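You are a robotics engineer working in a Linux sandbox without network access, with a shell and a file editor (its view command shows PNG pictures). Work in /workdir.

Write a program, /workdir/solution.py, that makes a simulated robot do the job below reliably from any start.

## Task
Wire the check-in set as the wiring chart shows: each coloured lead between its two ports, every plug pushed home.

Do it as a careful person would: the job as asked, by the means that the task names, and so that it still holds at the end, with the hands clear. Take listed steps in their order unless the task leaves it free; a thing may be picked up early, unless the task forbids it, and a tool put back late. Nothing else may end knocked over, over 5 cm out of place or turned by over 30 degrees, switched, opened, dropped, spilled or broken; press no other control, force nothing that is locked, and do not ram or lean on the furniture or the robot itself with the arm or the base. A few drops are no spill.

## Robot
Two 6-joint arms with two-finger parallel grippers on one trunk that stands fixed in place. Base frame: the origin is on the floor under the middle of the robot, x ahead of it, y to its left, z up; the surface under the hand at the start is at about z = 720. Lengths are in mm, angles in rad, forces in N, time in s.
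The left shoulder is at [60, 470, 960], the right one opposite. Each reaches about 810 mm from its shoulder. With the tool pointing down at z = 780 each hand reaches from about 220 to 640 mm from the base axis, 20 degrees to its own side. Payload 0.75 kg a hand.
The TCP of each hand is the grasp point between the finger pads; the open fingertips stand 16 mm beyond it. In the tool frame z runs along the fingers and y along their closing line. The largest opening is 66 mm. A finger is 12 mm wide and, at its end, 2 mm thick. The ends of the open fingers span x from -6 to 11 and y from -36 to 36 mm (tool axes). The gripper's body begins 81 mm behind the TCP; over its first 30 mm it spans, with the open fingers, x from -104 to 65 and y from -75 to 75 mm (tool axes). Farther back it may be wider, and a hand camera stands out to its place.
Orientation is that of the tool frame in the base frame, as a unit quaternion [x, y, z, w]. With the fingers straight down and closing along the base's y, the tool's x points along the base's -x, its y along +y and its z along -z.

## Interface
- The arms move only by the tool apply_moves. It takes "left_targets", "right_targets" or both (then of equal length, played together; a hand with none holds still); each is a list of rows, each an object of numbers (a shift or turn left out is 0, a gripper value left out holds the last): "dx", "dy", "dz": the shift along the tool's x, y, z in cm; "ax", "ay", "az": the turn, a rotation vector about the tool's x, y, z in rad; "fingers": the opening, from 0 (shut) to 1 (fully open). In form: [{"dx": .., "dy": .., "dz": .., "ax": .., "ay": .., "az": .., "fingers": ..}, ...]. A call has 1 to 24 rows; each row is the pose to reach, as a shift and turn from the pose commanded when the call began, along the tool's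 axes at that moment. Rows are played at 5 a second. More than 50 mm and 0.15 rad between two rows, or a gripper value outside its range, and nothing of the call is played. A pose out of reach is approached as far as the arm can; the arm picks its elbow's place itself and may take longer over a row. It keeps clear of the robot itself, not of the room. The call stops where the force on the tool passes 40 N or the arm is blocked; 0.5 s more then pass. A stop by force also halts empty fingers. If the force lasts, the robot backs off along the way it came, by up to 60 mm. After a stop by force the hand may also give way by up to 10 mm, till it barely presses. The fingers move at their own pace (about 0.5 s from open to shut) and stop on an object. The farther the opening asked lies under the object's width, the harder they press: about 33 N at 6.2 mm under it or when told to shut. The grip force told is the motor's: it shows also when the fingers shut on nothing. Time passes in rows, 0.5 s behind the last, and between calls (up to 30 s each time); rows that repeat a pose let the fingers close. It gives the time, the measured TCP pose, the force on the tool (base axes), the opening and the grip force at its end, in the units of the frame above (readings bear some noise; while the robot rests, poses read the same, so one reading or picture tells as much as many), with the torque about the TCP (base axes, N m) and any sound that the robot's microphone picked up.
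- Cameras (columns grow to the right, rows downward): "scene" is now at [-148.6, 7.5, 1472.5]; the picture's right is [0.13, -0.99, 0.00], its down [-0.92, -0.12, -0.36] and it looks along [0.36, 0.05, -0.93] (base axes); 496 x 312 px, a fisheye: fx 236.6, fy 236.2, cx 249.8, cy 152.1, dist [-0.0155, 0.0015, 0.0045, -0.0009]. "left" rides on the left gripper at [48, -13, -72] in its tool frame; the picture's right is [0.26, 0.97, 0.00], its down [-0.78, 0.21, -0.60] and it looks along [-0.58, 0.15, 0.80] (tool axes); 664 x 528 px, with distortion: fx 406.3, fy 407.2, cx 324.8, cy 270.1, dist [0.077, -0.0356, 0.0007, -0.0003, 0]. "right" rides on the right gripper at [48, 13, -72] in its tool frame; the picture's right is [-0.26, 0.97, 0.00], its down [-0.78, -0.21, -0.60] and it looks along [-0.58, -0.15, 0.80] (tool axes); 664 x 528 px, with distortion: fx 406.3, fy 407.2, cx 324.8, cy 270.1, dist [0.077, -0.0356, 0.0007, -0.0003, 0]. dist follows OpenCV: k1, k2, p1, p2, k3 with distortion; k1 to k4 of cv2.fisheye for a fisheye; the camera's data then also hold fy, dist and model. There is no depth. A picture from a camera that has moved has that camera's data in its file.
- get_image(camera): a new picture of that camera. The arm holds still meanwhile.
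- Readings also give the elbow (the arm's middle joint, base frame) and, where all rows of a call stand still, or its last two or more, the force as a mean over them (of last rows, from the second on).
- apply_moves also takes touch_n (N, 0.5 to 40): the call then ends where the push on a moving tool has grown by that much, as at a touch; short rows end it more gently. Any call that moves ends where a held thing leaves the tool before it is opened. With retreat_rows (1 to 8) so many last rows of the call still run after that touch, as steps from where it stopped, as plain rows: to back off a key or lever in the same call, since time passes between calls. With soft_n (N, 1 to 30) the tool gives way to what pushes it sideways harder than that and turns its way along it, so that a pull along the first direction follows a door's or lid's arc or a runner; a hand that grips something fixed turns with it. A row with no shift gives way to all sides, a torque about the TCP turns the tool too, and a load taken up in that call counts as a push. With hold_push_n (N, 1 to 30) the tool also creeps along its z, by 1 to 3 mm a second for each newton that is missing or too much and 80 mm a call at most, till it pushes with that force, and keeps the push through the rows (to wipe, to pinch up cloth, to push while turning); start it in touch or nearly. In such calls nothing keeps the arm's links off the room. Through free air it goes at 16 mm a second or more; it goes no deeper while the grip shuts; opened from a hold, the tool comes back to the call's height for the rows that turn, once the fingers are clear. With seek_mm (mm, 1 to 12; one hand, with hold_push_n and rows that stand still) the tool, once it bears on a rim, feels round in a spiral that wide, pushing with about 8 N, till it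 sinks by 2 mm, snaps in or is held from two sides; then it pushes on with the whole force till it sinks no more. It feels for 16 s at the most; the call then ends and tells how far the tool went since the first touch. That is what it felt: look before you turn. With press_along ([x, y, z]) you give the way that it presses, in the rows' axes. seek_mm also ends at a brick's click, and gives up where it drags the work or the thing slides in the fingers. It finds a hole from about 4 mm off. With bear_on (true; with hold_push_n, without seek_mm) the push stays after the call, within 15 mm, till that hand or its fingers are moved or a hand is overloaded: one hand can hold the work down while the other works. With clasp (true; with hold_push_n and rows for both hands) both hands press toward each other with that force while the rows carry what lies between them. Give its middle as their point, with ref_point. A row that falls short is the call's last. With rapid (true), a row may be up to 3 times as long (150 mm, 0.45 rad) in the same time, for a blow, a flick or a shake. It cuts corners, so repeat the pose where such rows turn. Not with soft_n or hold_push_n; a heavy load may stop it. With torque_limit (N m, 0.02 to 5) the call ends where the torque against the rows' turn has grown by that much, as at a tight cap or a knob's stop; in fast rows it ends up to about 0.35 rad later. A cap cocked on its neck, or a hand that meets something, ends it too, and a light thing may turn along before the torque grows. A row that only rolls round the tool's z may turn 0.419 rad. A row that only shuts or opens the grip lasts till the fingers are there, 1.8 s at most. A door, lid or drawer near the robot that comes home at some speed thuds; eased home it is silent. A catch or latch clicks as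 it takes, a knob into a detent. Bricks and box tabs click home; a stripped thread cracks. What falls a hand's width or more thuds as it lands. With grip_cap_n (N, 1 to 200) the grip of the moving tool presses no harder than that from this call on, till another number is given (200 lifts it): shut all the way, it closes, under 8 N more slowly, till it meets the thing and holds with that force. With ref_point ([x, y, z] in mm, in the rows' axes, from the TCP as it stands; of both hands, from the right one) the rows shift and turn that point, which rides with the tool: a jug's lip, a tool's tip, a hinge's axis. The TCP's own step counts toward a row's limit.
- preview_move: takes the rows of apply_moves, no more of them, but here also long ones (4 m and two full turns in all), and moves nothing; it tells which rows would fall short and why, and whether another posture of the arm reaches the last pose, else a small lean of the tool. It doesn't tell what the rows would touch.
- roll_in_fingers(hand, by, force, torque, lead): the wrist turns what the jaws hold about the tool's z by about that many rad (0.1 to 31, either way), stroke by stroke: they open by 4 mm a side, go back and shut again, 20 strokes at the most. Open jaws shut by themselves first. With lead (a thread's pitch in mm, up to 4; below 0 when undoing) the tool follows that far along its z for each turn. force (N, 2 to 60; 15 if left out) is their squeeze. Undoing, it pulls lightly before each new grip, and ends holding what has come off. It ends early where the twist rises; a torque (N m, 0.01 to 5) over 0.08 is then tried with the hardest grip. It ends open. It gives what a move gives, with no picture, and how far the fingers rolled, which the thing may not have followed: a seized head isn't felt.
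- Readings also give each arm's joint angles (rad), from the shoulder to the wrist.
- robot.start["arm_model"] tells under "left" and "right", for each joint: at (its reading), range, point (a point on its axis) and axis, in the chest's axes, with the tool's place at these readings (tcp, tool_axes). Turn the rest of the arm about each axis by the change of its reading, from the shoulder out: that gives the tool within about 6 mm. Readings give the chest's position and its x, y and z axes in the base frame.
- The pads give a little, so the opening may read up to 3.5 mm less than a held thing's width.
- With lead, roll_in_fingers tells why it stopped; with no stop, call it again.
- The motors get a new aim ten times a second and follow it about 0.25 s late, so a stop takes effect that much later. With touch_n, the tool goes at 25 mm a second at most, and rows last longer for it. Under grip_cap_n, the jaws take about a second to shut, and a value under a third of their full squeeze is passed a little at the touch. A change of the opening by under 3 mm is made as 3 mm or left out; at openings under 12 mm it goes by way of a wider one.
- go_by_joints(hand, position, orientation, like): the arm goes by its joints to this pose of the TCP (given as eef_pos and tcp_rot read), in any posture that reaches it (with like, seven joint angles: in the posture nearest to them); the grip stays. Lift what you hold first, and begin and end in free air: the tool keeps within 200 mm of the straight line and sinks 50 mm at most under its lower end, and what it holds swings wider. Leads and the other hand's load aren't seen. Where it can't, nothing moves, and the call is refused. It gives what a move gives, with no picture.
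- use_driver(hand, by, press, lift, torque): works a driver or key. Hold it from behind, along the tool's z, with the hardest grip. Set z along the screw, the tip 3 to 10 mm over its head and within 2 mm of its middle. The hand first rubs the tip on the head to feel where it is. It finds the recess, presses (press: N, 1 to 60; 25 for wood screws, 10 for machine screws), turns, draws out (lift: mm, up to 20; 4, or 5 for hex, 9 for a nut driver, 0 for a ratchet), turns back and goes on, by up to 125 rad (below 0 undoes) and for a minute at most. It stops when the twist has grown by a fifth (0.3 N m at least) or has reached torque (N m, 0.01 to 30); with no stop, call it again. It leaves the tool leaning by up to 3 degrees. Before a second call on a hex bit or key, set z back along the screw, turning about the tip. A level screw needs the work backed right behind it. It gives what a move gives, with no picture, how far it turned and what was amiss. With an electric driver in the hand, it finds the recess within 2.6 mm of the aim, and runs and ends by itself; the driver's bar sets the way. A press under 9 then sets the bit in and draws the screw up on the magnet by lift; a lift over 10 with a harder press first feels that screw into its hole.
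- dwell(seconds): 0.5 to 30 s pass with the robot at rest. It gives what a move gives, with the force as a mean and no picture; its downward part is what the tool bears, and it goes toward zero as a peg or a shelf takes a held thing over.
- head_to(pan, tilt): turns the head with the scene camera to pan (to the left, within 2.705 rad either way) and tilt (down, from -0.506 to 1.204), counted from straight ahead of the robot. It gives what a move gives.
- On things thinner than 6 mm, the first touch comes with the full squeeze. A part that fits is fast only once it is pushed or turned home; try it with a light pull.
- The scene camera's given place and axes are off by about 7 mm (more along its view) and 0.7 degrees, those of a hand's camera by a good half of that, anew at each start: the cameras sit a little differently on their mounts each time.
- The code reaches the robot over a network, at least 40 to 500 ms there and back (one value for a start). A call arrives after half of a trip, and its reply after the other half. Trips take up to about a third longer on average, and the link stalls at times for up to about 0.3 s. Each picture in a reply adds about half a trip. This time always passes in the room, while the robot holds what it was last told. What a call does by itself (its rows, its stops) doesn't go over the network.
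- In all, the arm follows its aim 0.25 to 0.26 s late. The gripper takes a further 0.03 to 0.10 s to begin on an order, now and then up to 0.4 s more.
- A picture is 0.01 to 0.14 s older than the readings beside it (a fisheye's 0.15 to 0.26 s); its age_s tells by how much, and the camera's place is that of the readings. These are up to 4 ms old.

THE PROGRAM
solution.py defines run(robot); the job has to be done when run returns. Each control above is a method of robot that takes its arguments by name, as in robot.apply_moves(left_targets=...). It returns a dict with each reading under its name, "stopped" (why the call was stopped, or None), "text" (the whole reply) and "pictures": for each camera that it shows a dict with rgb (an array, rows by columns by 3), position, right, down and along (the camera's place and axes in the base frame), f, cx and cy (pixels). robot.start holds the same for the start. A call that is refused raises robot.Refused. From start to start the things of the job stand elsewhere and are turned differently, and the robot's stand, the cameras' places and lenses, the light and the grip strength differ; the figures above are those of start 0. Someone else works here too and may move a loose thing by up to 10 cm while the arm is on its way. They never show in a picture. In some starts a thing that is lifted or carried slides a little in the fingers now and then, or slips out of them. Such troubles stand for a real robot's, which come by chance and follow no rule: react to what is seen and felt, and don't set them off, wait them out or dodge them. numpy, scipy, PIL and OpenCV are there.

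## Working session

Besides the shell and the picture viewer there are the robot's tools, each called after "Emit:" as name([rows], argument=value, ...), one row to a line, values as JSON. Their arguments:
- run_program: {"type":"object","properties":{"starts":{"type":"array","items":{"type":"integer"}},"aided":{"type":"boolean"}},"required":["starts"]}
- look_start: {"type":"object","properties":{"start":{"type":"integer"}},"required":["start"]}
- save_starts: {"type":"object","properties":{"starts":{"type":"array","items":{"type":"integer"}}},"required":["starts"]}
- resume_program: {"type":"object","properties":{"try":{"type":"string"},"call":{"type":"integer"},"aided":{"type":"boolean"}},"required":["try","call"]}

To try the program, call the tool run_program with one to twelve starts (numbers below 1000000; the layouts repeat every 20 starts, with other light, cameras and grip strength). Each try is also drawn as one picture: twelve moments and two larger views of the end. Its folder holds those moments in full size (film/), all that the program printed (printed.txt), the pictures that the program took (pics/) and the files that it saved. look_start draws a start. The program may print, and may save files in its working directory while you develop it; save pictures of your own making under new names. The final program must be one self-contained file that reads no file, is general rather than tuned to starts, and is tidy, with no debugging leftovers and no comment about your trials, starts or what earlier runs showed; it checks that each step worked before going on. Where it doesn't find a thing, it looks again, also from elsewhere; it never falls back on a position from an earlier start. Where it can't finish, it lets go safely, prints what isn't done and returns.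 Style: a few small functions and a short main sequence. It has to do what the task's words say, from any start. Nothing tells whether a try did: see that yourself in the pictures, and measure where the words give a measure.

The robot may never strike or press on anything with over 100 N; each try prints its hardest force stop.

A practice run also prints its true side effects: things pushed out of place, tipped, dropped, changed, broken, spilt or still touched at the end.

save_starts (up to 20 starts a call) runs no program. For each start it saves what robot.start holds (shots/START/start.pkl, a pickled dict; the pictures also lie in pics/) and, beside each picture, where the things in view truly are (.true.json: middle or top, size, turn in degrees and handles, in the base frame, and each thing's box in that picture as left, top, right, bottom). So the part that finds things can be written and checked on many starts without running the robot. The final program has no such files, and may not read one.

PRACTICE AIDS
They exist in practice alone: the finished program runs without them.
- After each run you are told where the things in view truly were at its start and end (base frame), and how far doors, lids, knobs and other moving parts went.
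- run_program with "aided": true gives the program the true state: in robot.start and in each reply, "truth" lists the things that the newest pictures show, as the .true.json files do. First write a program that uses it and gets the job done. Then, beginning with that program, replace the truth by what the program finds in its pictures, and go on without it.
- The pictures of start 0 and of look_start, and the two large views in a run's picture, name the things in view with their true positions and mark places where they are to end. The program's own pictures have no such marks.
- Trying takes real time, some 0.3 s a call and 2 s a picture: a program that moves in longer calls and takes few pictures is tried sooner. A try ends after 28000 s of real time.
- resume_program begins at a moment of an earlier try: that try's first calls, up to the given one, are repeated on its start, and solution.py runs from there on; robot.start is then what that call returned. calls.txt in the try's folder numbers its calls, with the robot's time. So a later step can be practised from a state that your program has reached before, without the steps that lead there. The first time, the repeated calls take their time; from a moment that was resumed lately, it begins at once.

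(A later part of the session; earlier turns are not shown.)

```bash
cd /workdir; cat src/a_head.py src/b_geom.py src/c_view.py src/d_models.py
```

```text
"""Wire the check-in set: plug each coloured lead into the two ports that the chart gives it.

All poses are 4x4 matrices in the frame of the set: x runs into the boxes from their port
faces, y to the left from the computer's middle port, z up from the table. Lengths are in mm.
"""
import copy
from collections import Counter, namedtuple
from itertools import combinations, product

import cv2
import numpy as np
from scipy.ndimage import map_coordinates
from scipy.optimize import linear_sum_assignment
from scipy.spatial.transform import Rotation

Kind = namedtuple("Kind", "width height length nose_width nose_height nose_length")
USB_C = Kind(14.0, 11.0, 26.0, 8.4, 2.6, 6.0)
USB_A = Kind(16.9, 11.0, 27.8, 12.0, 4.5, 8.0)
LAN = Kind(15.9, 15.0, 25.8, 11.7, 8.0, 12.0)
DC = Kind(12.9, 12.0, 27.8, 5.5, 5.5, 8.0)
Port = namedtuple("Port", "y kind")
PORTS = {
    "PRINTER": Port(288.5, USB_C),
    "KEY WRITER": Port(178.1, USB_C),
    "USB 1": Port(92.0, USB_A),
    "USB 2": Port(46.0, USB_A),
    "LAN 1": Port(0.0, LAN),
    "LAN 2": Port(-46.0, LAN),
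    "DC IN": Port(-92.0, DC),
    "DOOR LOCKS": Port(-190.0, LAN),
    "POWER": Port(-304.0, DC),
}
CHART = {
    "green": ("USB 1", "PRINTER"),
    "orange": ("USB 2", "KEY WRITER"),
    "blue": ("LAN 2", "DOOR LOCKS"),
    "red": ("DC IN", "POWER"),
}
LEADS = {port: colour for colour, ports in CHART.items() for port in ports}
PORT_Z = 41.0
BEZEL = (26.3, 22.3)
HOLE_PLAY = 1.0
BOX_SIDES = ((361.5, 1, 42), (235.8, -1, 22), (-260.6, 1, 22), (-359.6, -1, 42))  # y, way it faces, height
BLUE_BOX = ((-2, -255, 10), (90, -128, 72))
TABLE_Z = 720.0

STICKING = np.array([5.5, 15, 9, 3, 3.5, 5]) / 1000  # rad that each joint's aim runs ahead before it follows
STIFFNESS = np.array([80, 80, 80, 50, 60, 30]) * 1000.0  # N mm per rad, of each joint

# ---------------------------------------------------------------- geometry

def pose(shift=(0, 0, 0), turn=(0, 0, 0)):
    matrix = np.eye(4)
    matrix[:3, :3] = cv2.Rodrigues(np.array(turn, float))[0]
    matrix[:3, 3] = shift
    return matrix


def inverse(matrix):
    return np.linalg.inv(matrix)


def vector(matrix):
    """Shift and rotation vector of a pose."""
    return np.r_[matrix[:3, 3], Rotation.from_matrix(matrix[:3, :3]).as_rotvec()]


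def nudged(matrix, step):
    """A pose moved by a shift and a rotation vector along its own axes."""
    return matrix @ pose(step[:3], step[3:6])


def apply(matrix, points):
    return np.asarray(points, float) @ matrix[:3, :3].T + matrix[:3, 3]


def unit(vectors):
    return vectors / (np.linalg.norm(vectors, axis=-1, keepdims=True) + 1e-12)


def jacobian(function, x):
    base = function(x)
    return base, np.array([(function(x + 1e-4 * e) - base) / 1e-4 for e in np.eye(len(x))]).T


def stroke(a, b, count, margin=0.12):
    """Edge samples along a line, each a point and a second one just ahead of it."""
    a, b = np.array(a, float), np.array(b, float)
    points = a + np.linspace(margin, 1 - margin, count)[:, None] * (b - a)
    return np.stack([points, points + 0.2 * unit(b - a)], axis=1)



def hand_pose(position, yaw=0.0, pitch=0.0):
    """The tool with its fingers down, leaning forward by pitch and turned by yaw."""
    return pose(position, (0, 0, yaw)) @ pose(turn=(0, np.pi - pitch, 0))

# ---------------------------------------------------------------- pictures

class View:
    """One picture of a hand camera. Points are in the camera's frame."""

    def __init__(self, picture):
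        self.rgb = picture["rgb"].astype(np.float32)
        self.lens = np.array([[picture["f"], 0, picture["cx"]], [0, picture["fy"], picture["cy"]], [0, 0, 1]])
        self.dist = np.array(picture["dist"], float)
        self.clear = np.zeros(self.rgb.shape[:2], np.uint8)
        self.clear[4:-4, 4:-4] = 1

    def project(self, points):
        k1, k2, p1, p2 = self.dist[:4]
        depth = np.maximum(points[..., 2], 1.0)
        x, y = points[..., 0] / depth, points[..., 1] / depth
        r2 = np.minimum(x * x + y * y, 1.6)
        gain = 1 + k1 * r2 + k2 * r2 * r2
        u = x * gain + 2 * p1 * x * y + p2 * (r2 + 2 * x * x)
        v = y * gain + 2 * p2 * x * y + p1 * (r2 + 2 * y * y)
        return np.stack([u, v], axis=-1) * np.diag(self.lens)[:2] + self.lens[:2, 2]

    def rays(self, pixels):
        flat = cv2.undistortPoints(np.array(pixels, float).reshape(-1, 1, 2), self.lens, self.dist)[:, 0]
        return np.c_[flat, np.ones(len(flat))]

    def cover(self, bodies, margin):
        """A mask of what these convex bodies cover, each given by its corners."""
        mask = np.zeros_like(self.clear)
        for corners in bodies:
            if corners[:, 2].min() > 5:
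                hull = cv2.convexHull(np.clip(self.project(corners), -5000, 5000).round().astype(np.int32))
                cv2.fillConvexPoly(mask, hull, 1)
                cv2.polylines(mask, [hull], True, 1, 2 * margin + 1)
        return mask

    def hiding(self, mask):
        """The same view, with these pixels marked as hidden."""
        view = copy.copy(self)
        view.clear = self.clear * (mask == 0)
        return view

    def without(self, bodies):
        return self.hiding(self.cover(bodies, 4))

    def scale(self, points):
        """Pixels to the mm at these points."""
        return self.lens[0, 0] / points[..., 2]

    def normals(self, edges):
        """Where edge samples lie in the picture, and the direction to their right."""
        pixels = self.project(edges)
        along = unit(pixels[:, 1] - pixels[:, 0])
        return pixels[:, 0], np.c_[-along[:, 1], along[:, 0]]


def sample(image, pixels, order=1):
    return map_coordinates(image, [pixels[..., 1], pixels[..., 0]], order=order)


def rises(field, pixels, normals, reach):
    """The steepest rise of the field along each normal: how far off it is, and how steep."""
    steps = np.arange(-reach - 1, reach + 1.01, 0.5)
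    values = sample(field, pixels[:, None] + steps[:, None] * normals[:, None])
    slope = values[:, 3:] - values[:, :-3]
    middle = (steps[3:] + steps[:-3]) / 2
    peak = (slope * (1 - 0.3 * (middle / reach) ** 2))[:, 1:-1].argmax(axis=1) + 1
    before, top, after = (slope[np.arange(len(peak)), peak + k] for k in (-1, 0, 1))
    offset = np.clip(0.25 * (before - after) / np.minimum(before - 2 * top + after, -1e-6), -0.5, 0.5)
    return middle[peak] + offset, np.where((top >= before) & (top >= after), top / 1.5, 0)


Fit = namedtuple("Fit", "step spread seen matched")


def fit_edges(view, field, place, edges, prior, reaches, floor, start):
    """Find the step for which the edges, put in the camera's frame by place(step), lie on rises
    of the field. edges(matrix) gives their samples; the field is higher to their right."""
    size = len(prior)
    weight = np.diag(np.r_[np.zeros(size), 8.0])
    weight[:size, :size] = inverse(prior)
    x = np.r_[start, 0.0]
    for reach in reaches:
        samples = edges(place(x[:size]))
        pixels, normals = view.normals(apply(place(x[:size]), samples))
        offsets, steep = rises(field, pixels, normals, reach)
        found = pixels + offsets[:, None] * normals
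        seen = sample(view.clear, pixels, 0) > 0
        usable = seen & (sample(view.clear, found, 0) > 0) & (steep > floor)

        def misses(y):
            gaps = view.project(apply(place(y[:size]), samples[:, 0])) - found
            return (gaps * normals).sum(axis=1) - y[size]  # the last unknown: bright areas bloom

        for scale in (reach / 2, reach / 4, reach / 6):
            miss, slopes = jacobian(misses, x)
            trust = usable / (1 + (miss / max(scale, 0.4)) ** 2) / max(scale, 0.6) ** 2
            information = (slopes.T * trust) @ slopes + weight
            x = x - np.linalg.solve(information, slopes.T @ (trust * miss) + weight @ x)
    tolerance = np.maximum(1.2, 0.4 * view.scale(apply(place(x[:size]), samples[:, 0])))
    return Fit(x[:size], inverse(information)[:size, :size], seen, usable & (abs(misses(x)) < tolerance))


def best_shift(view, field, edges, reach, cap):
    """The shift in pixels that lays the most edge samples on rises of the field."""
    pixels, normals = view.normals(edges)
    smooth = cv2.GaussianBlur(field, (0, 0), 1.2)
    slope_v, slope_u = (g * view.clear for g in np.gradient(smooth))
    grid = np.stack(np.meshgrid(*[np.arange(-reach, reach + 1, 1.5)] * 2), axis=-1).reshape(-1, 2)
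    at = pixels + grid[:, None]
    rise = sample(slope_u, at, 0) * normals[:, 0] + sample(slope_v, at, 0) * normals[:, 1]
    score = np.clip(rise / cap, -0.5, 1).sum(axis=1) * (1 - 0.15 * (grid ** 2).sum(axis=1) / reach ** 2)
    return grid[score.argmax()]


def step_for_shift(view, place, points, shift, prior):
    """The likeliest step that moves these points by so many pixels."""
    slopes = jacobian(lambda x: view.project(apply(place(x), points)).mean(axis=0), np.zeros(len(prior)))[1]
    return prior @ slopes.T @ np.linalg.solve(slopes @ prior @ slopes.T + 0.1 * np.eye(2), shift)


# ---------------------------------------------------------------- the fingers and the ports

FINGER = np.array([[-4.1, 0, -9], [-0.6, 0, 16], [10, 0, 16], [14.7, 11.5, -9]])  # outline, tool frame


def finger_points(points, opening, side):
    return (points + [0, opening / 2, 0]) * [1, side, 1]


def finger_edges(opening):
    outlines = finger_points(FINGER, opening, 1), finger_points(FINGER, opening, -1)[::-1]
    return np.concatenate([stroke(line[k + 1], line[k], count) for line in outlines
                           for k, count in enumerate((14, 8, 14))])


def finger_bodies(mount, opening):
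    """Corners of both fingers in the camera's frame, first the one on the camera's side."""
    body = np.r_[FINGER[1:], [[-38, 11, -59], [-38, 150, -59], [-12, 62, -48], [22, 32, -48]]]
    near = np.sign(mount[1, 3])
    return [apply(inverse(mount), finger_points(body, opening, side)) for side in (near, -near)]


def frame_edges(y, width, height, bright_inside):
    corners = [(0, y + a * width / 2, PORT_Z + b * height / 2) for a, b in ((1, 1), (-1, 1), (-1, -1), (1, -1))]
    corners = corners if bright_inside else corners[::-1]
    return np.concatenate([stroke(a, b, int(2 + np.linalg.norm(np.subtract(a, b)) / 4), 0.2)
                           for a, b in zip(corners, corners[1:] + corners[:1])])


def port_edges(name):
    port = PORTS[name]
    kind = port.kind
    if kind == DC:
        angle = np.linspace(0, 2 * np.pi, 12, endpoint=False)[:, None] + [0, 0.02]
        radius = (kind.nose_width + HOLE_PLAY) / 2
        hole = np.stack([0 * angle, port.y + radius * np.sin(angle), PORT_Z + radius * np.cos(angle)], axis=-1)
    else:
        hole = frame_edges(port.y, kind.nose_width + HOLE_PLAY, kind.nose_height + HOLE_PLAY, False)
    if name == "KEY WRITER":
        return hole
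    return np.concatenate([hole, frame_edges(port.y, *BEZEL, True)])


PORT_EDGES = np.concatenate([port_edges(name) for name in PORTS])


def set_edges(camera_y):
    """Edge samples of the ports, and of those sides of the black boxes that stand out from the camera's place."""
    sides = [stroke(*[(2.7, y, 14.5), (2.7, y, top)][::-way], int(top / 2) - 5, 0)
             for y, way, top in BOX_SIDES if way * (y - camera_y) > 0]
    return np.concatenate([PORT_EDGES, *sides])


def find_bezels(view):
    """Corners of the white four-sided plates with a dark hole in their middle."""
    white = cv2.GaussianBlur(view.rgb.min(axis=2), (0, 0), 0.7)
    plates = []
    for level in range(50, 240, 15):
        outlines, links = cv2.findContours((white > level).astype(np.uint8), cv2.RETR_CCOMP, cv2.CHAIN_APPROX_NONE)
        for hole, link in zip(outlines, links[0] if outlines else []):
            rim = outlines[link[3]]
            area = cv2.contourArea(rim) if link[3] >= 0 and len(hole) > 8 else 0
            if area < 300 or not 0.02 < cv2.contourArea(hole) / area < 0.3:
                continue
            hull = cv2.convexHull(rim)
            corners = cv2.approxPolyDP(hull, 0.04 * cv2.arcLength(hull, True), True)[:, 0]
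            middle = hole[:, 0].mean(axis=0)
            if (len(corners) == 4 and area > 0.93 * cv2.contourArea(hull) and cv2.contourArea(corners) > 0.85 * area
                    and np.linalg.norm(middle - corners.mean(axis=0)) < 0.1 * area ** 0.5
                    and all(np.linalg.norm(middle - other.mean(axis=0)) > 6 for other in plates)):
                plates.append(corners.astype(float))
    return plates
```

```bash
cd /workdir; cat src/e_arm.py src/f_plug.py
```

```text
# ---------------------------------------------------------------- the arms

class Chain:
    """The joints of one arm, in the base frame, as its readings tell them."""

    def __init__(self, start, side):
        model = start["arm_model"][side]
        self.used = [k for k, (low, high) in enumerate(model["range"]) if high > low]
        self.zero, self.axes, self.points, self.limits = (
            np.array(model[key], float)[self.used] for key in ("at", "axis", "point", "range"))
        self.chest = pose(start["chest position"], Rotation.from_matrix(np.array(start["chest axes"]).T).as_rotvec())
        self.tool = pose(model["tcp"], Rotation.from_matrix(np.array(model["tool_axes"]).T).as_rotvec())

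    def forward(self, angles):
        matrix = self.chest
        for axis, point, turn in zip(self.axes, self.points, angles - self.zero):
            joint = pose(turn=unit(axis) * turn)
            joint[:3, 3] = point - joint[:3, :3] @ point
            matrix = matrix @ joint
        return matrix @ self.tool

    def solve(self, target, angles):
        scale = np.r_[1, 1, 1, 200, 200, 200]
        for _ in range(30):
            miss, slopes = jacobian(lambda a: vector(inverse(target) @ self.forward(a)) * scale, angles)
            if np.linalg.norm(miss) < 0.01:
                break
            step = np.linalg.solve(slopes.T @ slopes + np.eye(6), slopes.T @ miss)
            angles = angles - step / max(1, abs(step).max() / 0.3)
        return angles


def camera_pose(picture):
    axes = np.array([picture["right"], picture["down"], picture["along"]]).T
    return pose(picture["position"], Rotation.from_matrix(axes).as_rotvec())


class Tracker:
    """Where an arm's tool truly is in the set's frame. A Kalman filter, fed by pictures of the
    ports, holds the set's place (x, y, turn), six joint offsets and six local leftovers."""

    LOCAL = np.r_[[1.5] * 3, [0.005] * 3]

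    def __init__(self, chain, mount):
        self.chain, self.mount = chain, mount
        self.state = np.r_[500.0, -70.0, np.zeros(13)]
        self.spread = np.diag(np.r_[60, 70, 0.04, 0.015, 0.008, 0.008, 0.04, 0.04, 0.04, self.LOCAL] ** 2)
        self.last = None

    def base(self, state):
        return pose((state[0], state[1], TABLE_Z), (0, 0, state[2]))

    def tool(self, angles, state=None):
        state = self.state if state is None else state
        return nudged(inverse(self.base(state)) @ self.chain.forward(angles + state[3:9]), state[9:])

    def angles_for(self, tool, angles):
        target = self.base(self.state) @ tool @ inverse(pose(self.state[9:12], self.state[12:]))
        return self.chain.solve(target, angles + self.state[3:9]) - self.state[3:9]

    def expect(self, angles):
        """The camera's expected pose, its slopes by the state, and its spread."""
        if self.last is not None:
            keep = np.r_[np.ones(9), np.full(6, 0.96 * np.exp(-np.linalg.norm(angles - self.last) / 0.5))]
            self.state = self.state * keep
            self.spread = self.spread * np.outer(keep, keep) + np.diag(
                np.r_[np.full(9, 1e-8), (1 - keep[9:] ** 2) * self.LOCAL ** 2])
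        self.last = angles
        camera = self.tool(angles) @ self.mount
        slopes = jacobian(lambda s: vector(inverse(camera) @ self.tool(angles, s) @ self.mount), self.state)[1]
        return camera, slopes, slopes @ self.spread @ slopes.T

    def update(self, view, angles):
        """Correct the state by the ports in view; tells how many edge samples agreed."""
        camera, slopes, prior = self.expect(angles)
        edges = set_edges(camera[1, 3])
        near = apply(inverse(camera), edges[:, 0])
        edges = edges[(near[:, 2] > 40) & (near[:, 2] < 420) & (sample(view.clear, view.project(near), 0) > 0)]
        if len(edges) < 10:
            return 0
        field = view.rgb[..., :2].mean(axis=2)

        def place(step):
            return inverse(nudged(camera, step))

        sway = jacobian(lambda x: view.project(apply(place(x), edges[:, 0])).mean(axis=0), np.zeros(6))[1]
        reach = np.clip(3.5 * np.trace(sway @ prior @ sway.T) ** 0.5, 9, 36)
        shift = best_shift(view, field, apply(inverse(camera), edges), reach, 12)
        start = step_for_shift(view, place, edges[:, 0], shift, prior)
        fit = fit_edges(view, field, place, lambda _: edges, prior, (6, 4, 2), 6, start)
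        if fit.matched.sum() < max(10, 0.45 * fit.seen.sum()):
            return 0
        gain = self.spread @ slopes.T @ inverse(prior)
        self.state = self.state + gain @ fit.step
        self.spread = self.spread - gain @ (prior - fit.spread) @ gain.T
        return fit.matched.sum()

    def acquire(self, view, angles):
        """Find the set anew: try each plate in view as each port, and keep the best reading."""
        camera, slopes, prior = self.expect(angles)
        field = view.rgb.min(axis=2)

        def place(step):
            return inverse(nudged(camera, step))

        tries = []
        for corners in find_bezels(view):
            for port in PORTS.values():
                plate = np.array([(0, port.y + a * BEZEL[0] / 2, PORT_Z + b * BEZEL[1] / 2)
                                  for a in (1, -1) for b in (1, -1)])
                expected = view.project(apply(inverse(camera), plate))
                order = (unit(expected - expected.mean(axis=0)) @ unit(corners - corners.mean(axis=0)).T).argmax(axis=1)
                step = np.zeros(6)
                for _ in range(5):
                    miss, rate = jacobian(lambda x: (view.project(apply(place(x), plate)) - corners[order]).ravel(), step)
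                    step = prior @ rate.T @ np.linalg.solve(rate @ prior @ rate.T + np.eye(8), rate @ step - miss)
                    step /= max(1, (step @ np.linalg.solve(prior, step)) ** 0.5 / 6)
                if step @ np.linalg.solve(prior, step) < 25:
                    fit = fit_edges(view, field, place, lambda _: PORT_EDGES, prior, (8, 8, 6, 4, 2), 6, step)
                    tries.append((2 * fit.matched.sum() - fit.seen.sum(), fit.step))
        tries.sort(key=lambda entry: -entry[0])
        if not tries or tries[0][0] < 50:
            return False
        score, step = tries[0]
        if any(other > 0.8 * score for other, moved in tries if np.linalg.norm(moved[:3] - step[:3]) > 25):
            return False
        goal, origin = nudged(camera, step), self.state
        for _ in range(4):
            miss, rate = jacobian(lambda s: vector(inverse(goal) @ self.tool(angles, s) @ self.mount), self.state)
            self.state = origin + self.spread @ rate.T @ np.linalg.solve(
                rate @ self.spread @ rate.T, rate @ (self.state - origin) - miss)
        return self.update(view, angles) > 0


# ---------------------------------------------------------------- the plugs
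# A plug's frame lies in the middle of its body's front face, with x along the nose.

ROUNDING = 1.9
BOOT = (3.95, 2.75, 9.0)  # radius at the body, radius at the cord, length
TINTS = {"green": (-0.7, 1, -0.3), "orange": (1, -0.9, -0.3), "blue": (-0.7, -0.3, 1), "red": (1, -1.1, 0)}
LYING = (4, 4, 0.6, 0.02, 0.03, 0.15)  # how far a plug on the table may be off a guess
FLAGS = {"green": 1, "blue": 2, "orange": 4, "red": 4}  # bits of a colour map; orange and red look alike
CORD = Kind(5.4, 5.4, 15.5, 0, 0, 0)  # a piece of cord, to be gripped like a plug
SAG = 0.22  # how steeply a cord sinks from its plug to the table
ROOMY = 5.0  # mm between the fingers and other leads that are ample
Plug = namedtuple("Plug", "colour kind pose quality")


def box_corners(low, high):
    return np.array([(x, y, z) for x in (low[0], high[0]) for y in (low[1], high[1]) for z in (low[2], high[2])])


def body_corners(kind, inset=0.0):
    half = np.array([0, kind.width, kind.height]) / 2
    return box_corners(-half - (kind.length, 0, 0) + inset, half - inset)


def boot_points(kind, extra=0.0):
    angle = np.linspace(0, 2 * np.pi, 10, endpoint=False)
    return np.array([(-kind.length - back, radius * np.cos(a), radius * np.sin(a))
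                     for back, radius in ((0, BOOT[0]), (BOOT[2] + extra, BOOT[1])) for a in angle])


def plug_bodies(kind, in_camera, cord=8.0):
    """A plug's body, nose and boot with a piece of the cord, in the camera's frame."""
    half = np.array([0, kind.nose_width, kind.nose_height]) / 2
    nose = box_corners(-half, half + (kind.nose_length, 0, 0))
    return [apply(in_camera, part) for part in (body_corners(kind), nose, boot_points(kind, cord))]


def outline(kind, in_camera):
    """Edge samples round the plug's body and along its boot, as the camera sees them."""
    corners = apply(in_camera, body_corners(kind, ROUNDING))
    flat = (corners[:, :2] / corners[:, 2:]).astype(np.float32)
    ring = corners[cv2.convexHull(flat, returnPoints=False)[:, 0]]
    strokes = []
    for a, b in zip(ring, np.roll(ring, -1, axis=0)):
        out = -ROUNDING * unit(np.cross(a, b))
        strokes.append(stroke(a + out, b + out, int(np.clip(np.linalg.norm(np.cross(b - a, unit(a))), 5, 14)), 0.05))
    body = np.concatenate(strokes)
    boot = apply(in_camera, boot_points(kind, 6) * [1, 1.3, 1.3])
    shade = cv2.convexHull((boot[:, :2] / boot[:, 2:]).astype(np.float32))
    strokes = [body[[cv2.pointPolygonTest(shade, tuple(p[:2] / p[2]), False) < 0 for p in body[:, 0]]]]
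    root, end = apply(in_camera, [(-kind.length, 0, 0), (-kind.length - BOOT[2], 0, 0)])
    across = unit(np.cross(root, end))
    sides = np.concatenate([stroke(root - BOOT[0] * across, end - BOOT[1] * across, 6),
                            stroke(end + BOOT[1] * across, root + BOOT[0] * across, 6)])
    full = apply(in_camera, body_corners(kind))
    shade = cv2.convexHull((full[:, :2] / full[:, 2:]).astype(np.float32))
    strokes.append(sides[[cv2.pointPolygonTest(shade, tuple(p[:2] / p[2]), False) < 0 for p in sides[:, 0]]])
    return apply(inverse(in_camera), np.concatenate(strokes))


def tint(view, colour):
    return view.rgb @ np.float32(TINTS[colour])


def fit_plug(view, colour, kind, in_camera, spread, reach):
    """Fit a plug's outline near a pose in the camera's frame; spread is how far it may be off."""
    field, prior = tint(view, colour), np.diag(np.square(spread))

    def place(step):
        return nudged(in_camera, step)

    edges = outline(kind, in_camera)
    shift = best_shift(view, field, apply(in_camera, edges), reach, 8)
    start = step_for_shift(view, place, edges[:, 0], shift, prior)
    return fit_edges(view, field, place, lambda matrix: outline(kind, matrix), prior, (10, 6, 4, 2), 3, start)


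def closed(mask, size):
    return cv2.morphologyEx(mask, cv2.MORPH_CLOSE, np.ones((size, size)))


def grown(mask, size):
    return cv2.dilate(mask, np.ones((size, size)))


def depth_in(mask):
    return cv2.distanceTransform(mask, cv2.DIST_L2, 5)


def pieces(mask, least):
    """The connected parts of a mask that have at least so many pixels."""
    _, labels, stats, _ = cv2.connectedComponentsWithStats(mask)
    return [labels == label for label in np.flatnonzero(stats[:, cv2.CC_STAT_AREA] >= least) if label]


class Table:
    """What one picture shows of the leads on the table in front of the board."""

    GRID = np.stack([*np.mgrid[-300:-2, -520:480], np.full((298, 1000), 6)], axis=-1).astype(float)

    def __init__(self, view, camera):
        self.view, self.to_camera = view, inverse(camera)
        self.pixels = view.project(apply(self.to_camera, self.GRID)).astype(np.float32)
        shown = self.from_above(view.clear) > 0
        grey = np.median(self.from_above(view.rgb)[shown][::10], axis=0) if shown.sum() > 500 else np.ones(3)
        self.rgb = cv2.GaussianBlur(view.rgb, (0, 0), 1.0) * np.float32(grey.mean() / grey)
        red, green, blue = np.moveaxis(self.rgb / (self.rgb.max(axis=2, keepdims=True) + 40), 2, 0)
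        blue_box = view.cover([apply(self.to_camera, box_corners(*BLUE_BOX))], 2)
        self.masks = {"green": view.clear * (green - red - 2 * np.maximum(blue - green, 0) > 0.12),
                      "blue": view.clear * (blue - np.maximum(red, green) > 0.2) * (1 - blue_box),
                      "orange": view.clear * (red - green - abs(green - blue) > 0.075)}
        self.leads = sum(FLAGS[colour] * mask for colour, mask in self.masks.items())
        self.views, self.distances = {}, {}
        for colour, mask in self.masks.items():
            others = grown(cv2.medianBlur(np.sign(self.leads & (7 - FLAGS[colour])), 3), 5)
            self.views[FLAGS[colour]] = view.hiding(others | blue_box * (colour == "blue"))
            self.distances[FLAGS[colour]] = depth_in(1 - mask) - depth_in(mask)

    def from_above(self, image):
        return cv2.remap(image, self.pixels, None, cv2.INTER_NEAREST)

    def shade(self, colour, pixels):
        """The true colour of some pixels of a mask; only their hue tells red from orange."""
        if colour != "orange" or not len(pixels):
            return colour
        hue, saturation, _ = cv2.cvtColor(pixels[None], cv2.COLOR_RGB2HSV)[0].T
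        return "red" if np.median((hue[saturation >= np.median(saturation)] + 60) % 360) < 64.5 else colour

    def crossings(self):
        """The colours of the upper and the lower cord wherever two cross: the lower one shows in two pieces."""
        masks = {colour: self.from_above(mask) for colour, mask in self.masks.items()}
        rgb, shown = self.from_above(self.rgb), self.from_above(self.view.clear)
        for pair in combinations(masks, 2):
            for zone in pieces(grown(grown(masks[pair[0]], 4) * grown(masks[pair[1]], 4), 13), 1):
                parts = {self.shade(colour, rgb[zone & (masks[colour] > 0)]): len(pieces(masks[colour] * zone, 8))
                         for colour in pair}
                if shown[zone].all() and sorted(parts.values()) == [1, 2]:
                    yield tuple(sorted(parts, key=parts.get))

    def plugs(self, ports):
        """The plugs in view that belong in any of these ports."""
        found = []
        for colour, mask in self.masks.items():
            thick = depth_in(closed(self.from_above(mask), 9) * closed(np.sign(self.from_above(self.leads)), 3))
            for _ in range(12):
                _, radius, _, (column, row) = cv2.minMaxLoc(thick)
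                if radius < 4.8:
                    break
                cv2.circle(thick, (column, row), 16, 0, -1)
                found += self.plugs_at(colour, self.GRID[row, column], ports)
        return distinct(plug for plug in found if plug.quality > 0.48 and plug.pose[0, 3] < 0)

    def rough_pose(self, colour, spot):
        """The pose near this spot at which a plug's outline and cord best follow the colour's mask."""
        kind, tries = LAN if colour == "blue" else USB_A, []
        view, mask = self.views[FLAGS[colour]], self.masks[colour]
        scale = view.scale(apply(self.to_camera, spot))
        grid = scale * np.mgrid[-8:9, -8:9].reshape(2, -1).T[:, None]
        axis = [(x, 0, 0) for gap in (15, 18, 21) for x in (-kind.length - gap, gap)]
        for yaw in np.arange(-12, 12) * np.pi / 12:
            guess = self.to_camera @ pose((*spot[:2], kind.height / 2), (0, 0, yaw)) @ pose((kind.length / 2, 0, 0))
            pixels, normals = view.normals(apply(guess, outline(kind, guess)))
            inside, outside = (pixels + grid + way * scale * normals for way in (2.2, -2.0))
            shown = sample(view.clear, inside, 0) * sample(view.clear, outside, 0)
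            score = np.where(shown, sample(mask, inside, 0) > sample(mask, outside, 0), 0.4).mean(axis=1)
            score += sample(mask, view.project(apply(guess, axis)) + grid, 0) @ np.tile((0.04, -0.04), 3)
            tries.append((score.max(), grid[score.argmax(), 0], guess))
        _, shift, guess = max(tries, key=lambda entry: entry[0])
        return nudged(guess, step_for_shift(view, lambda step: nudged(guess, step), [(-kind.length / 2, 0, 0)],
                                            shift, np.diag([99.0, 99, 0, 0, 0, 0])))

    def plugs_at(self, colour, spot, ports):
        """A fit at this spot for each kind of plug that it may be."""
        view, guess, plugs = self.views[FLAGS[colour]], self.rough_pose(colour, spot), []
        body = view.cover([apply(guess, body_corners(DC, 2))], 0) * self.masks[colour]
        colour = self.shade(colour, self.rgb[body > 0])
        kinds = {PORTS[port].kind for port in ports if LEADS[port] == colour}
        for kind, back in product(kinds, (0, 7)):  # a shiny nose may look like a part of the body
            start = guess @ pose((-back, 0, 0))
            fit = fit_plug(view, colour, kind, start, LYING, 3)
            quality = fit.matched.mean() / (0.5 + 0.5 * fit.seen.mean())
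            plugs.append(Plug(colour, kind, inverse(self.to_camera) @ nudged(start, fit.step), quality))
        return plugs

    def misfit(self, colour, points):
        """How badly each point fits the middle of a cord of this colour."""
        view, in_camera = self.views[FLAGS[colour]], apply(self.to_camera, points)
        pixels = view.project(in_camera)
        off = sample(self.distances[FLAGS[colour]], pixels) / view.scale(in_camera) + CORD.width / 2
        unseen = 8 + 8 * sample(self.view.clear, pixels, 0)  # more behind another lead than out of view
        return np.where(sample(view.clear, pixels, 0), np.minimum(off ** 2, 20), unseen)


def distinct(plugs):
    """The best fit of each plug."""
    kept = []
    for plug in sorted(plugs, key=lambda plug: -plug.quality):
        if all(np.linalg.norm(middle(plug) - middle(other)) > (24 if other.colour == plug.colour else 12) for other in kept):
            kept.append(plug)
    return kept


def middle(plug):
    return apply(plug.pose, (-plug.kind.length / 2, 0, 0))


def heading(way):
    return np.arctan2(way[1], way[0])


def footing(plug):
    """A level frame on the table under a plug's face."""
    return pose((*plug.pose[:2, 3], 0), (0, 0, heading(plug.pose[:, 0])))


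def spine(plug):
    """Balls that fill a plug and its boot, each as its middle and its radius."""
    along = np.arange(plug.kind.nose_length, -plug.kind.length - BOOT[2] - 3, -3)
    radii = np.where((-plug.kind.length + 3 < along) & (along < -3), plug.kind.width / 2 + 1, BOOT[0])
    return np.c_[apply(plug.pose, np.outer(along, (1, 0, 0))), radii]


def course(plug, tables):
    """Balls along a plug's half of its cord: the smoothest line that keeps to its colour in the pictures."""
    lines = apply(plug.pose, [[(-plug.kind.length - BOOT[2], 0, 0)]])
    yaws, costs = np.array([heading(plug.pose[:, 0])]), np.zeros(1)
    for _ in range(32):
        parents, turns = np.mgrid[:len(lines), -5:6].reshape(2, -1)
        yaws = yaws[parents] + 0.06 * turns
        points = lines[parents, -1] - 6 * np.c_[np.cos(yaws), np.sin(yaws), np.full(len(yaws), SAG)]
        points[:, 2] = np.maximum(points[:, 2], CORD.width / 2)
        costs = costs[parents] + 0.6 * turns ** 2 + sum(table.misfit(plug.colour, points) for table in tables)
        order = costs.argsort()
        firsts = np.unique(np.c_[points / 1.5, yaws / 0.12][order].round(), axis=0, return_index=True)[1]
        kept = order[np.sort(firsts)[:120]]
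        lines, yaws, costs = np.concatenate([lines[parents[kept]], points[kept, None]], axis=1), yaws[kept], costs[kept]
    return np.c_[lines[0], np.full(lines.shape[1], CORD.width / 2)]


Landing = namedtuple("Landing", "along across height opening")


def landings(kind):
    """Where the fingertips may come down, measured from the grasp, each with its drawback in mm of room:
    astride the plug, astride its cord, shut before its nose, or shut just above it."""
    for along, play in product(range(-16, 37, 4), (16, 9)):
        yield Landing(along, 0, 0, kind.width + play), 0.05 * abs(along) + 0.7 * (along < 0) + 0.8 * (play < 16)
    for along in range(-42, -23, 6):
        yield Landing(along, 0, 0, 14), 3.2
    for across in range(-24, 25, 6):
        yield Landing(kind.length + kind.nose_length + 3, across, 0, 0), 2.4 + 0.03 * abs(across)
    for along, across in product((-12, -6, 0, 6), range(-12, 13, 4)):
        yield Landing(along, across, max(kind.height + 1, 12), 0), 3.6 + 0.03 * np.hypot(along, across)


def gap(balls, kind, landing, slide=0.0):
    """How far these balls keep from the fingertips and the space between them, which slide so far back."""
    middle_x = 15.5 - kind.length + landing.along - slide / 2
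    gaps = abs(balls[:, :2] - (middle_x, landing.across)) - (6 + abs(slide) / 2, landing.opening / 2 + 2)
    return (np.linalg.norm(np.maximum(gaps, 0), axis=1) - balls[:, 3]).min(initial=ROOMY)


def room(plug, others, landing=Landing(0, 0, 0, 30)):
    """How far other leads keep from the fingertips on their way down, and then along the table to the grasp."""
    balls = np.c_[apply(inverse(footing(plug)), others[:, :3]), others[:, 3]]
    tops, bottoms = balls[:, 2] + balls[:, 3], balls[:, 2] - balls[:, 3]
    opened = Landing(landing.along, 0, 0, plug.kind.width + 6)
    return min(gap(balls[tops > landing.height - 1], plug.kind, landing),
               gap(balls[bottoms < landing.height + 5], plug.kind, opened, landing.along))
```

```bash
cd /workdir; cat src/g_hand.py src/i_job.py
```

```text
class Arm:
    """One arm with its camera. The joints stick: each trails its aim by a lag that depends on
    the way it last moved, so the aims are led by these lags, which are learnt on the way."""

    def __init__(self, robot, side):
        self.robot, self.side = robot, side
        self.chain = Chain(robot.start, side)
        self.snapped = self.popped = False
        self.read(robot.start)
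        self.aim = self.angles.copy()
        self.lag = np.r_[np.zeros(6), STICKING]  # each joint's lag: its middle, and the part that the way adds
        self.lag_spread = np.diag(np.r_[np.full(6, 0.01), 0.25 * STICKING] ** 2)
        given = inverse(self.chain.forward(self.angles)) @ camera_pose(robot.start["pictures"][side])
        self.tracker = Tracker(self.chain, given)

    def read(self, reply):
        angles = np.array(reply[f"{self.side}_joint angles"], float)[self.chain.used]
        place, slopes = jacobian(lambda a: self.chain.forward(a)[:3, 3], angles)
        self.angles = angles + np.linalg.pinv(slopes) @ (reply[f"{self.side}_eef_pos"] - place)
        self.opening = reply[f"{self.side}_width"]
        self.stopped = bool(reply.get("stopped")) or "out of reach" in reply["text"]
        self.listen(reply)

    def listen(self, reply):
        """A plug snaps as it goes home, and pops as it is pulled out."""
        sounds = " ".join(line for line in reply["text"].splitlines() if line.startswith("heard:"))
        self.snapped |= "snap" in sounds
        self.popped |= "pop" in sounds

    @property
    def tool(self):
        return self.tracker.tool(self.angles)

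    @property
    def camera(self):
        return self.tool @ self.tracker.mount

    def play(self, aims, opening=None, rapid=False):
        """Send joint aims as rows, with rows between where they lie far apart; tells whether all were played."""
        *limit, swing = np.array([42, 0.13, 0.25]) * (3 if rapid else 1)  # mm and rad of the tool, rad of a joint
        queue = [self.aim]
        for aim in aims:
            step = vector(inverse(self.chain.forward(queue[-1])) @ self.chain.forward(aim))
            count = int(max(*np.linalg.norm(step.reshape(2, 3), axis=1) / limit, abs(aim - queue[-1]).max() / swing)) + 1
            queue += list(np.linspace(queue[-1], aim, count + 1)[1:])
        for first in range(1, len(queue), 24):
            origin, rows = inverse(self.chain.forward(self.aim)), []
            for aim in queue[first:first + 24]:
                step = vector(origin @ self.chain.forward(aim)) * [0.1, 0.1, 0.1, 1, 1, 1]
                rows.append(dict(zip(("dx", "dy", "dz", "ax", "ay", "az"), step.tolist())))
                if opening is not None:
                    rows[-1]["fingers"] = min(1.0, opening / 66)
            self.read(self.robot.apply_moves(**{f"{self.side}_targets": rows}, rapid=rapid))
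            self.aim = aim
            if self.stopped:
                self.aim = self.angles.copy()
                self.lag_spread[:6, :6] += 0.008 ** 2 * np.eye(6)
                return False
        self.aim = self.chain.solve(self.chain.forward(self.aim), self.angles)
        return True

    def lead(self, path):
        """Aims that draw the joints along a path of angles, and the way each joint moves last."""
        aims, aim, at, way = [], self.aim, self.angles, np.zeros(6)
        middle, half = self.lag[:6], self.lag[6:]
        for angles in path:
            moves = abs(angles - at) > 0.0008
            way = np.where(moves, np.sign(angles - at), way)
            at = np.where(moves, angles, at)
            aim = np.where(moves, at + middle + way * half, np.clip(aim, at + middle - half, at + middle + half))
            aims.append(aim)
        return aims, way

    def learn_lag(self, before, way):
        way = way * (abs(self.angles - before) > 0.001)
        travel = np.linalg.norm(self.angles - before)
        self.lag_spread += np.diag(np.r_[np.full(6, 0.0003 + 0.008 * travel), (0.01 + 0.1 * travel) * STICKING] ** 2)
        slopes = jacobian(lambda a: self.chain.forward(a)[:3, 3], self.angles)[1]
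        jitter = 0.004 * np.r_[-np.linalg.solve(slopes[:, :3], slopes[:, 3:]), np.eye(3)]  # turns about the TCP
        noise = np.diag(np.where(way, 0.001, 0.7 * STICKING) ** 2) + jitter @ jitter.T
        model = np.c_[np.eye(6), np.diag(way)]
        gain = self.lag_spread @ model.T @ inverse(model @ self.lag_spread @ model.T + noise)
        self.lag += gain @ (self.aim - self.angles - model @ self.lag)
        self.lag[6:] = np.clip(self.lag[6:], 0.4 * STICKING, 1.8 * STICKING)
        self.lag_spread -= gain @ model @ self.lag_spread

    def path(self, goals, pace):
        """Joint angles along straight lines through the goals."""
        path, tool = [self.angles], self.tool
        for goal in goals:
            step = vector(inverse(tool) @ goal)
            count = int(max(np.linalg.norm(step[:3]) / pace, np.linalg.norm(step[3:]) / 0.08)) + 1
            for k in range(count):
                path.append(self.tracker.angles_for(nudged(tool, step * (k + 1) / count), path[-1]))
            tool = goal
        return path[1:]

    def move(self, *goals, opening=None, pace=25, free=True):
        before = self.angles
        path = self.path(goals, pace)
        if not self.reaches(goals[-1], path[-1]):
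            return False
        aims, way = self.lead(path)
        done = self.play(aims + aims[-1:], opening)
        if done and free and abs(self.aim - self.angles).max() < 0.06:
            self.learn_lag(before, way)
        return done

    def settle(self, goal, within, rounds):
        """Correct the tool's place until the readings are at the goal."""
        for _ in range(rounds):
            if np.linalg.norm(self.tool[:3, 3] - goal[:3, 3]) < within or not self.move(goal):
                break

    def reaches(self, tool, angles):
        low, high = self.chain.limits.T
        return all((low < angles) & (angles < high)) and abs(vector(inverse(tool) @ self.tracker.tool(angles))).max() < 0.5

    def ease(self, tool):
        """How far, in rad, the joints keep from the shoulder's limit and from singular postures at a pose."""
        angles = self.tracker.angles_for(tool, self.chain.zero)
        if not self.reaches(tool, angles):
            return -1.0
        return min(self.chain.limits[1, 1] - 0.03 - angles[1], angles[2] - 0.42, 1.9 - abs(angles[3]), angles[4] - 0.16)

    def go(self, position, pitch=0.0, **options):
        """Move to a place in the base frame."""
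        return self.move(inverse(self.tracker.base(self.tracker.state)) @ hand_pose(position, 0, pitch), **options)

    def park(self):
        self.go((340, 380 if self.side == "left" else -380, 1000), opening=66, pace=40)

    def grip(self, opening):
        return any(self.play([self.aim] * 4, opening) for _ in range(3))

    def picture(self):
        reply = self.robot.get_image(camera=self.side)
        self.listen(reply)
        return View(reply["pictures"][self.side])

    def fingers(self):
        return finger_bodies(self.tracker.mount, self.opening)

    def calibrate(self):
        """Find the camera's true pose on the tool from the outline of the open fingers."""
        view = self.picture()
        field, edges, given = view.rgb.max(axis=2), finger_edges(self.opening), self.tracker.mount
        prior = np.diag(np.r_[4, 4, 7, [0.004] * 3] ** 2)

        def place(step):
            return inverse(nudged(given, step))

        shift = best_shift(view, field, apply(inverse(given), edges), 45, 6)
        start = step_for_shift(view, place, edges[:, 0], shift, prior)
        fit = fit_edges(view, field, place, lambda _: edges, prior, (25, 16, 8, 4, 2), 4, start)
        if fit.matched.mean() > 0.6:
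            self.tracker.mount = nudged(given, fit.step)
        return fit.matched.mean() > 0.6


# ---------------------------------------------------------------- the job

PITCHES = np.radians([30, 25, 35, 20, 16])  # how far the hand may lean back over a plug that it pushes
UPRIGHT = np.radians([8, 0])  # leans that only serve to move a plug on the table
VIEWS = ((-170, 120, 10), (-205, 180, -10), (-130, 120, -5))  # x, z and lean of the hand in a search
SNAPPED, UNSURE = 5.0, 1.5  # mm by which a plug may seem to stand out, if it was heard to go home or not
Way = namedtuple("Way", "direct merit arm pitch")
Step = namedtuple("Step", "cost plug port direct")


def find_set(arm):
    """Calibrate an arm's camera, and find the ports with it."""
    y = 50 if arm.side == "left" else -120
    for shift, height, pitch in ((0, 0, 0), (50, 30, 0.2), (-50, -20, -0.2), (100, 0, 0.1)):
        arm.go((340, y + shift, 830 + height), pitch, opening=66)
        if arm.calibrate():
            break
    for shift, height, pitch in ((0, 0, 0.35), (60, 30, 0.25), (-60, -20, 0.45), (120, 20, 0.35), (-120, 20, 0.35)):
        arm.go((330, y + shift, 860 + height), pitch)
        if arm.tracker.acquire(arm.picture().without(arm.fingers()), arm.angles):
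            return True
    return False


def threat(plug, port):
    """How near the lead from a port will hang to a lying plug: from 0 to 1, which is right over it."""
    y, far = (PORTS[name].y for name in (port, mate(port)))
    angle = np.linspace(0, 1.57, 40)
    course = np.c_[-150 * np.sin(angle) - 30, (y + far + (y - far) * np.cos(angle) ** 0.6) / 2]
    return max(0.0, 1 - np.linalg.norm(course - middle(plug)[:2], axis=1).min() / 40)


def mate(port):
    return next(other for other in CHART[LEADS[port]] if other != port)


class Job:
    def __init__(self, robot):
        self.arms = Arm(robot, "left"), Arm(robot, "right")
        self.active = None
        self.seated, self.tries, self.misses, self.over = set(), Counter(), Counter(), Counter()
        self.plugs, self.tables, self.dice = [], [], np.random.default_rng(0)
        for arm in self.arms:
            arm.park()

    def use(self, arm):
        """Give an arm the room in front of the set."""
        if self.active not in (None, arm):
            self.active.park()
        self.active = arm
        return arm

    def arm_for(self, tool):
        return self.use(max(self.arms, key=lambda arm: min(arm.ease(tool), 0.05) + 0.03 * (arm is self.active)))

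    def open_ports(self):
        return [port for port in LEADS if port not in self.seated]

    def search(self):
        """Find the loose plugs, and which lead lies over which. Where some are missing, look again from elsewhere."""
        ports, found, self.tables = self.open_ports(), [], []
        sway = 37 * sum(self.tries.values()) % 60 - 30
        for round_, (x, z, lean) in enumerate(VIEWS):
            places = [y for y in np.arange(-380, 400, 110) + sway + 45 * round_
                      if y < 385 and (round_ or any(abs(y - PORTS[port].y) < 140 for port in ports))]
            for y in places[::-1] if self.active is self.arms[0] else places:
                tool = hand_pose((x, y, z), 0, np.radians(lean))
                arm = self.arm_for(tool)
                arm.move(tool, opening=66, pace=35)
                table = look_at_table(arm, self.seated)
                self.tables.append(table)
                self.over.update(table.crossings())
                found += table.plugs(ports)
            self.plugs = distinct(found)
            self.plugs = [plug for plug, _ in self.pairs()]
            if len(self.plugs) == len(ports) and (round_ or self.tries):
                break

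    def pairs(self):
        """The loose plugs, each with the port that it goes to."""
        pairs = []
        for colour, kind in {plug[:2] for plug in self.plugs}:
            ports = [port for port in self.open_ports() if (LEADS[port], PORTS[port].kind) == (colour, kind)]
            plugs = [plug for plug in self.plugs if plug[:2] == (colour, kind)][:len(ports)]
            ways = [[(middle(plug)[1] - PORTS[port].y) ** 2 for port in ports] for plug in plugs]
            pairs += [(plugs[a], ports[b]) for a, b in zip(*linear_sum_assignment(ways))]
        return pairs

    def hurdles(self, plug, port):
        """How many loose plugs lie on a plug's way whose cords it would get wound round: its lead's
        other one, and those of leads that lie on top of it."""
        low, high = sorted((middle(plug)[1], PORTS[port].y))
        return sum(other.colour == plug.colour or self.over[other.colour, plug.colour] > self.over[plug.colour, other.colour]
                   for other in self.plugs if other is not plug and low < middle(other)[1] < high)

    def ways(self, plug, port):
        """Each arm and lean with which a plug can be taken, the best first: those that also reach the port."""
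        ways = []
        for arm, pitch in product(self.arms, np.r_[PITCHES, UPRIGHT]):
            grasp = grasp_pose(plug, pitch)
            ease = arm.ease(grasp) if clear(grasp, plug.kind.width + 12, self.seated) else -1
            if ease > 0:
                at_port = arm.ease(port_pose(port) @ inverse(plug.pose) @ grasp) if pitch in PITCHES else -1
                merit = min(ease, 0.15) + np.clip(at_port, 0, 0.15) - abs(pitch - PITCHES[0]) / 6
                ways.append(Way(at_port > 0, merit, arm, pitch))
        return sorted(ways, key=lambda way: way[:2], reverse=True)

    def steps(self, plug, port):
        """What can be done with a plug: put it into its port, or else lay it in a better place. Those steps
        are cheapest that tangle nothing, that hang no cord over a loose plug, and that finish a lead."""
        covers = sum(threat(other, port) for other in self.plugs if other is not plug)
        at_risk = max((threat(plug, other) for other in self.open_ports() if other != port), default=0)
        cost = 200 * self.hurdles(plug, port) + 25 * self.tries[port] - 25 * at_risk - 35 * (mate(port) in self.seated)
        direct = any(way.direct for way in self.ways(plug, port))
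        yield Step(cost + (100 * covers if direct else 50 * covers + 15), plug, port, direct)
        if not self.tries[port]:
            yield Step(cost + 180 - 100 * at_risk, plug, port, False)

    def others(self, plug):
        """Balls that fill the other plugs near this one, and their cords."""
        near = [other for other in self.plugs + seated_plugs(self.seated)
                if other is not plug and abs(other.pose[1, 3] - plug.pose[1, 3]) < 200]
        return np.concatenate([np.zeros((0, 4)), *map(spine, near), *(course(other, self.tables) for other in near)])

    def take(self, plug, port):
        """Pick a plug up in the best way that has room. If there is none, or that has failed twice,
        draw it elsewhere. Gives the hold or None, and whether the hand can reach the port with it."""
        others = self.others(plug)
        for direct, _, arm, pitch in self.ways(plug, port) if self.misses[port] < 2 else ():
            landing = choose_landing(arm, plug, others, pitch, self.seated)
            if landing:
                hold = pick_up(self.use(arm), plug, landing, pitch, self.seated)
                self.misses[port] += not hold
                return hold, direct
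        self.misses[port] = 0
        self.draw_out(plug, port, others)
        return None, False

    def draw_out(self, plug, port, others):
        """Draw a plug by its cord, away from the boxes and to where it has room."""
        back = np.clip(-75 - plug.pose[0, 3], -60, 20)
        shift = max((np.array([back, side, 0]) for side in (-30, 0, 30) if side or back < -25),
                    key=lambda way: room(plug._replace(pose=pose(way) @ plug.pose), others)
                    - abs(plug.pose[1, 3] + way[1] - PORTS[port].y) / 30)
        line, options = course(plug, self.tables)[2:20, :3], []
        for count, (ahead, spot, behind) in enumerate(zip(line, line[1:], line[2:])):
            piece = plug._replace(kind=CORD, pose=pose((*spot[:2], CORD.height / 2), (0, 0, heading(ahead - behind))))
            cost = count / 4 + self.dice.uniform(0, self.tries[port] - 1)  # so that no two tries are alike
            options += [(cost + drawback - room(piece, others, landing), piece, landing)
                        for landing, drawback in landings(CORD) if not landing.along]
        for (_, piece, landing), pitch, arm in product(sorted(options, key=lambda entry: entry[0]), (0.5, 0.3, 0.1), self.arms):
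            tool = grasp_pose(piece, pitch)
            if can_land(arm, piece, landing, pitch, self.seated) and min(arm.ease(tool), arm.ease(pose(shift) @ tool)) > 0:
                return drag(self.use(arm), piece, landing, pitch, shift, self.seated)

    def free_spot(self, hold, plug, port):
        """A place on the table away from the leads, from which a plug can be taken straight to its port."""
        taken, corner = np.sign(np.max([table.from_above(table.leads) for table in self.tables], axis=0)), Table.GRID[0, 0, :2]
        ends = apply(plug.pose, [(0, 0, 0), (-90, 0, 0)])[:, :2] - corner
        cv2.line(taken, *np.int32(ends[:, ::-1]).tolist(), 0, 28)
        free, spots = depth_in(1 - taken), []
        for x, y, yaw in product(range(-105, -40, 15), range(-110, 111, 10), (0, -0.4, 0.4)):
            laid = plug._replace(pose=pose((x, PORTS[port].y + y, plug.kind.height / 2), (0, 0, yaw)))
            row, column = np.int32(middle(laid)[:2] - corner)
            space = min(free[row - 15:row + 15, column].min(), 25)
            at_risk = max(threat(laid, other) for other in LEADS if other != port)
            spots.append((0.15 * abs(y) - 0.1 * x + 10 * abs(yaw) - space + 40 * at_risk, laid))
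        for _, laid in sorted(spots, key=lambda entry: entry[0]):
            tool = hold.tool_for(laid.pose)
            if (clear(tool, plug.kind.width + 14, self.seated) and hold.arm.ease(tool) > 0
                    and any(way.direct for way in self.ways(laid, port))):
                return laid.pose
        return plug.pose

    def review(self, arm, port, slack):
        """Look whether a port's plug is home. If it hangs out by more than slack, take it anew and push."""
        self.seated.discard(port)
        for _ in range(3):
            plug = look_at_port(arm, port, self.seated, slack)
            if plug is None:
                return
            if plug.pose[0, 3] > -slack:
                self.seated.add(port)
                return
            pitch = max(PITCHES, key=lambda lean: min(arm.ease(grasp_pose(plug, lean)), 0.03))
            hold = take_in_port(arm, plug, port, pitch, self.seated)
            if hold and hold.push_home():
                slack = SNAPPED

    def review_all(self, ports, slack):
        for port in sorted(ports, key=lambda port: PORTS[port].y, reverse=self.active is self.arms[0]):
            self.review(self.arm_for(before_port(port)), port, slack)

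    def advance(self):
        """Seat one more plug, or make way for one."""
        self.search()
        steps = [step for pair in self.pairs() for step in self.steps(*pair)]
        if not steps:
            self.tries[None] += 3
            self.review_all(self.open_ports(), UNSURE)
            return
        _, plug, port, direct = min(steps, key=lambda step: step.cost)
        self.tries[port] += 1
        hold, reaches = self.take(plug, port)
        if hold and direct and reaches and hold.insert(port):
            self.review(hold.arm, port, SNAPPED if hold.push_home() else UNSURE)
        elif hold:
            hold.put_down(self.free_spot(hold, plug, port))

    def recheck(self):
        """Look at the seated plugs again, after one was heard to come out and when all seem to be in."""
        if any(arm.popped for arm in self.arms):
            for arm in self.arms:
                arm.popped = False
            self.review_all(self.seated, UNSURE)
        if not self.open_ports():
            self.review_all(LEADS, SNAPPED)


def run(robot):
    job = Job(robot)
    try:
        if all(find_set(job.use(arm)) for arm in job.arms):
            while job.open_ports() and sum(job.tries.values()) < 30:
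                job.advance()
                job.recheck()
    except robot.Refused as refusal:
        print(f"Stopped, as a move was refused: {refusal}")
        let_go(job.active, USB_A)
    job.use(None)
    print(f"Not plugged in: {', '.join(job.open_ports())}" if job.open_ports() else "All leads are plugged in.")
```

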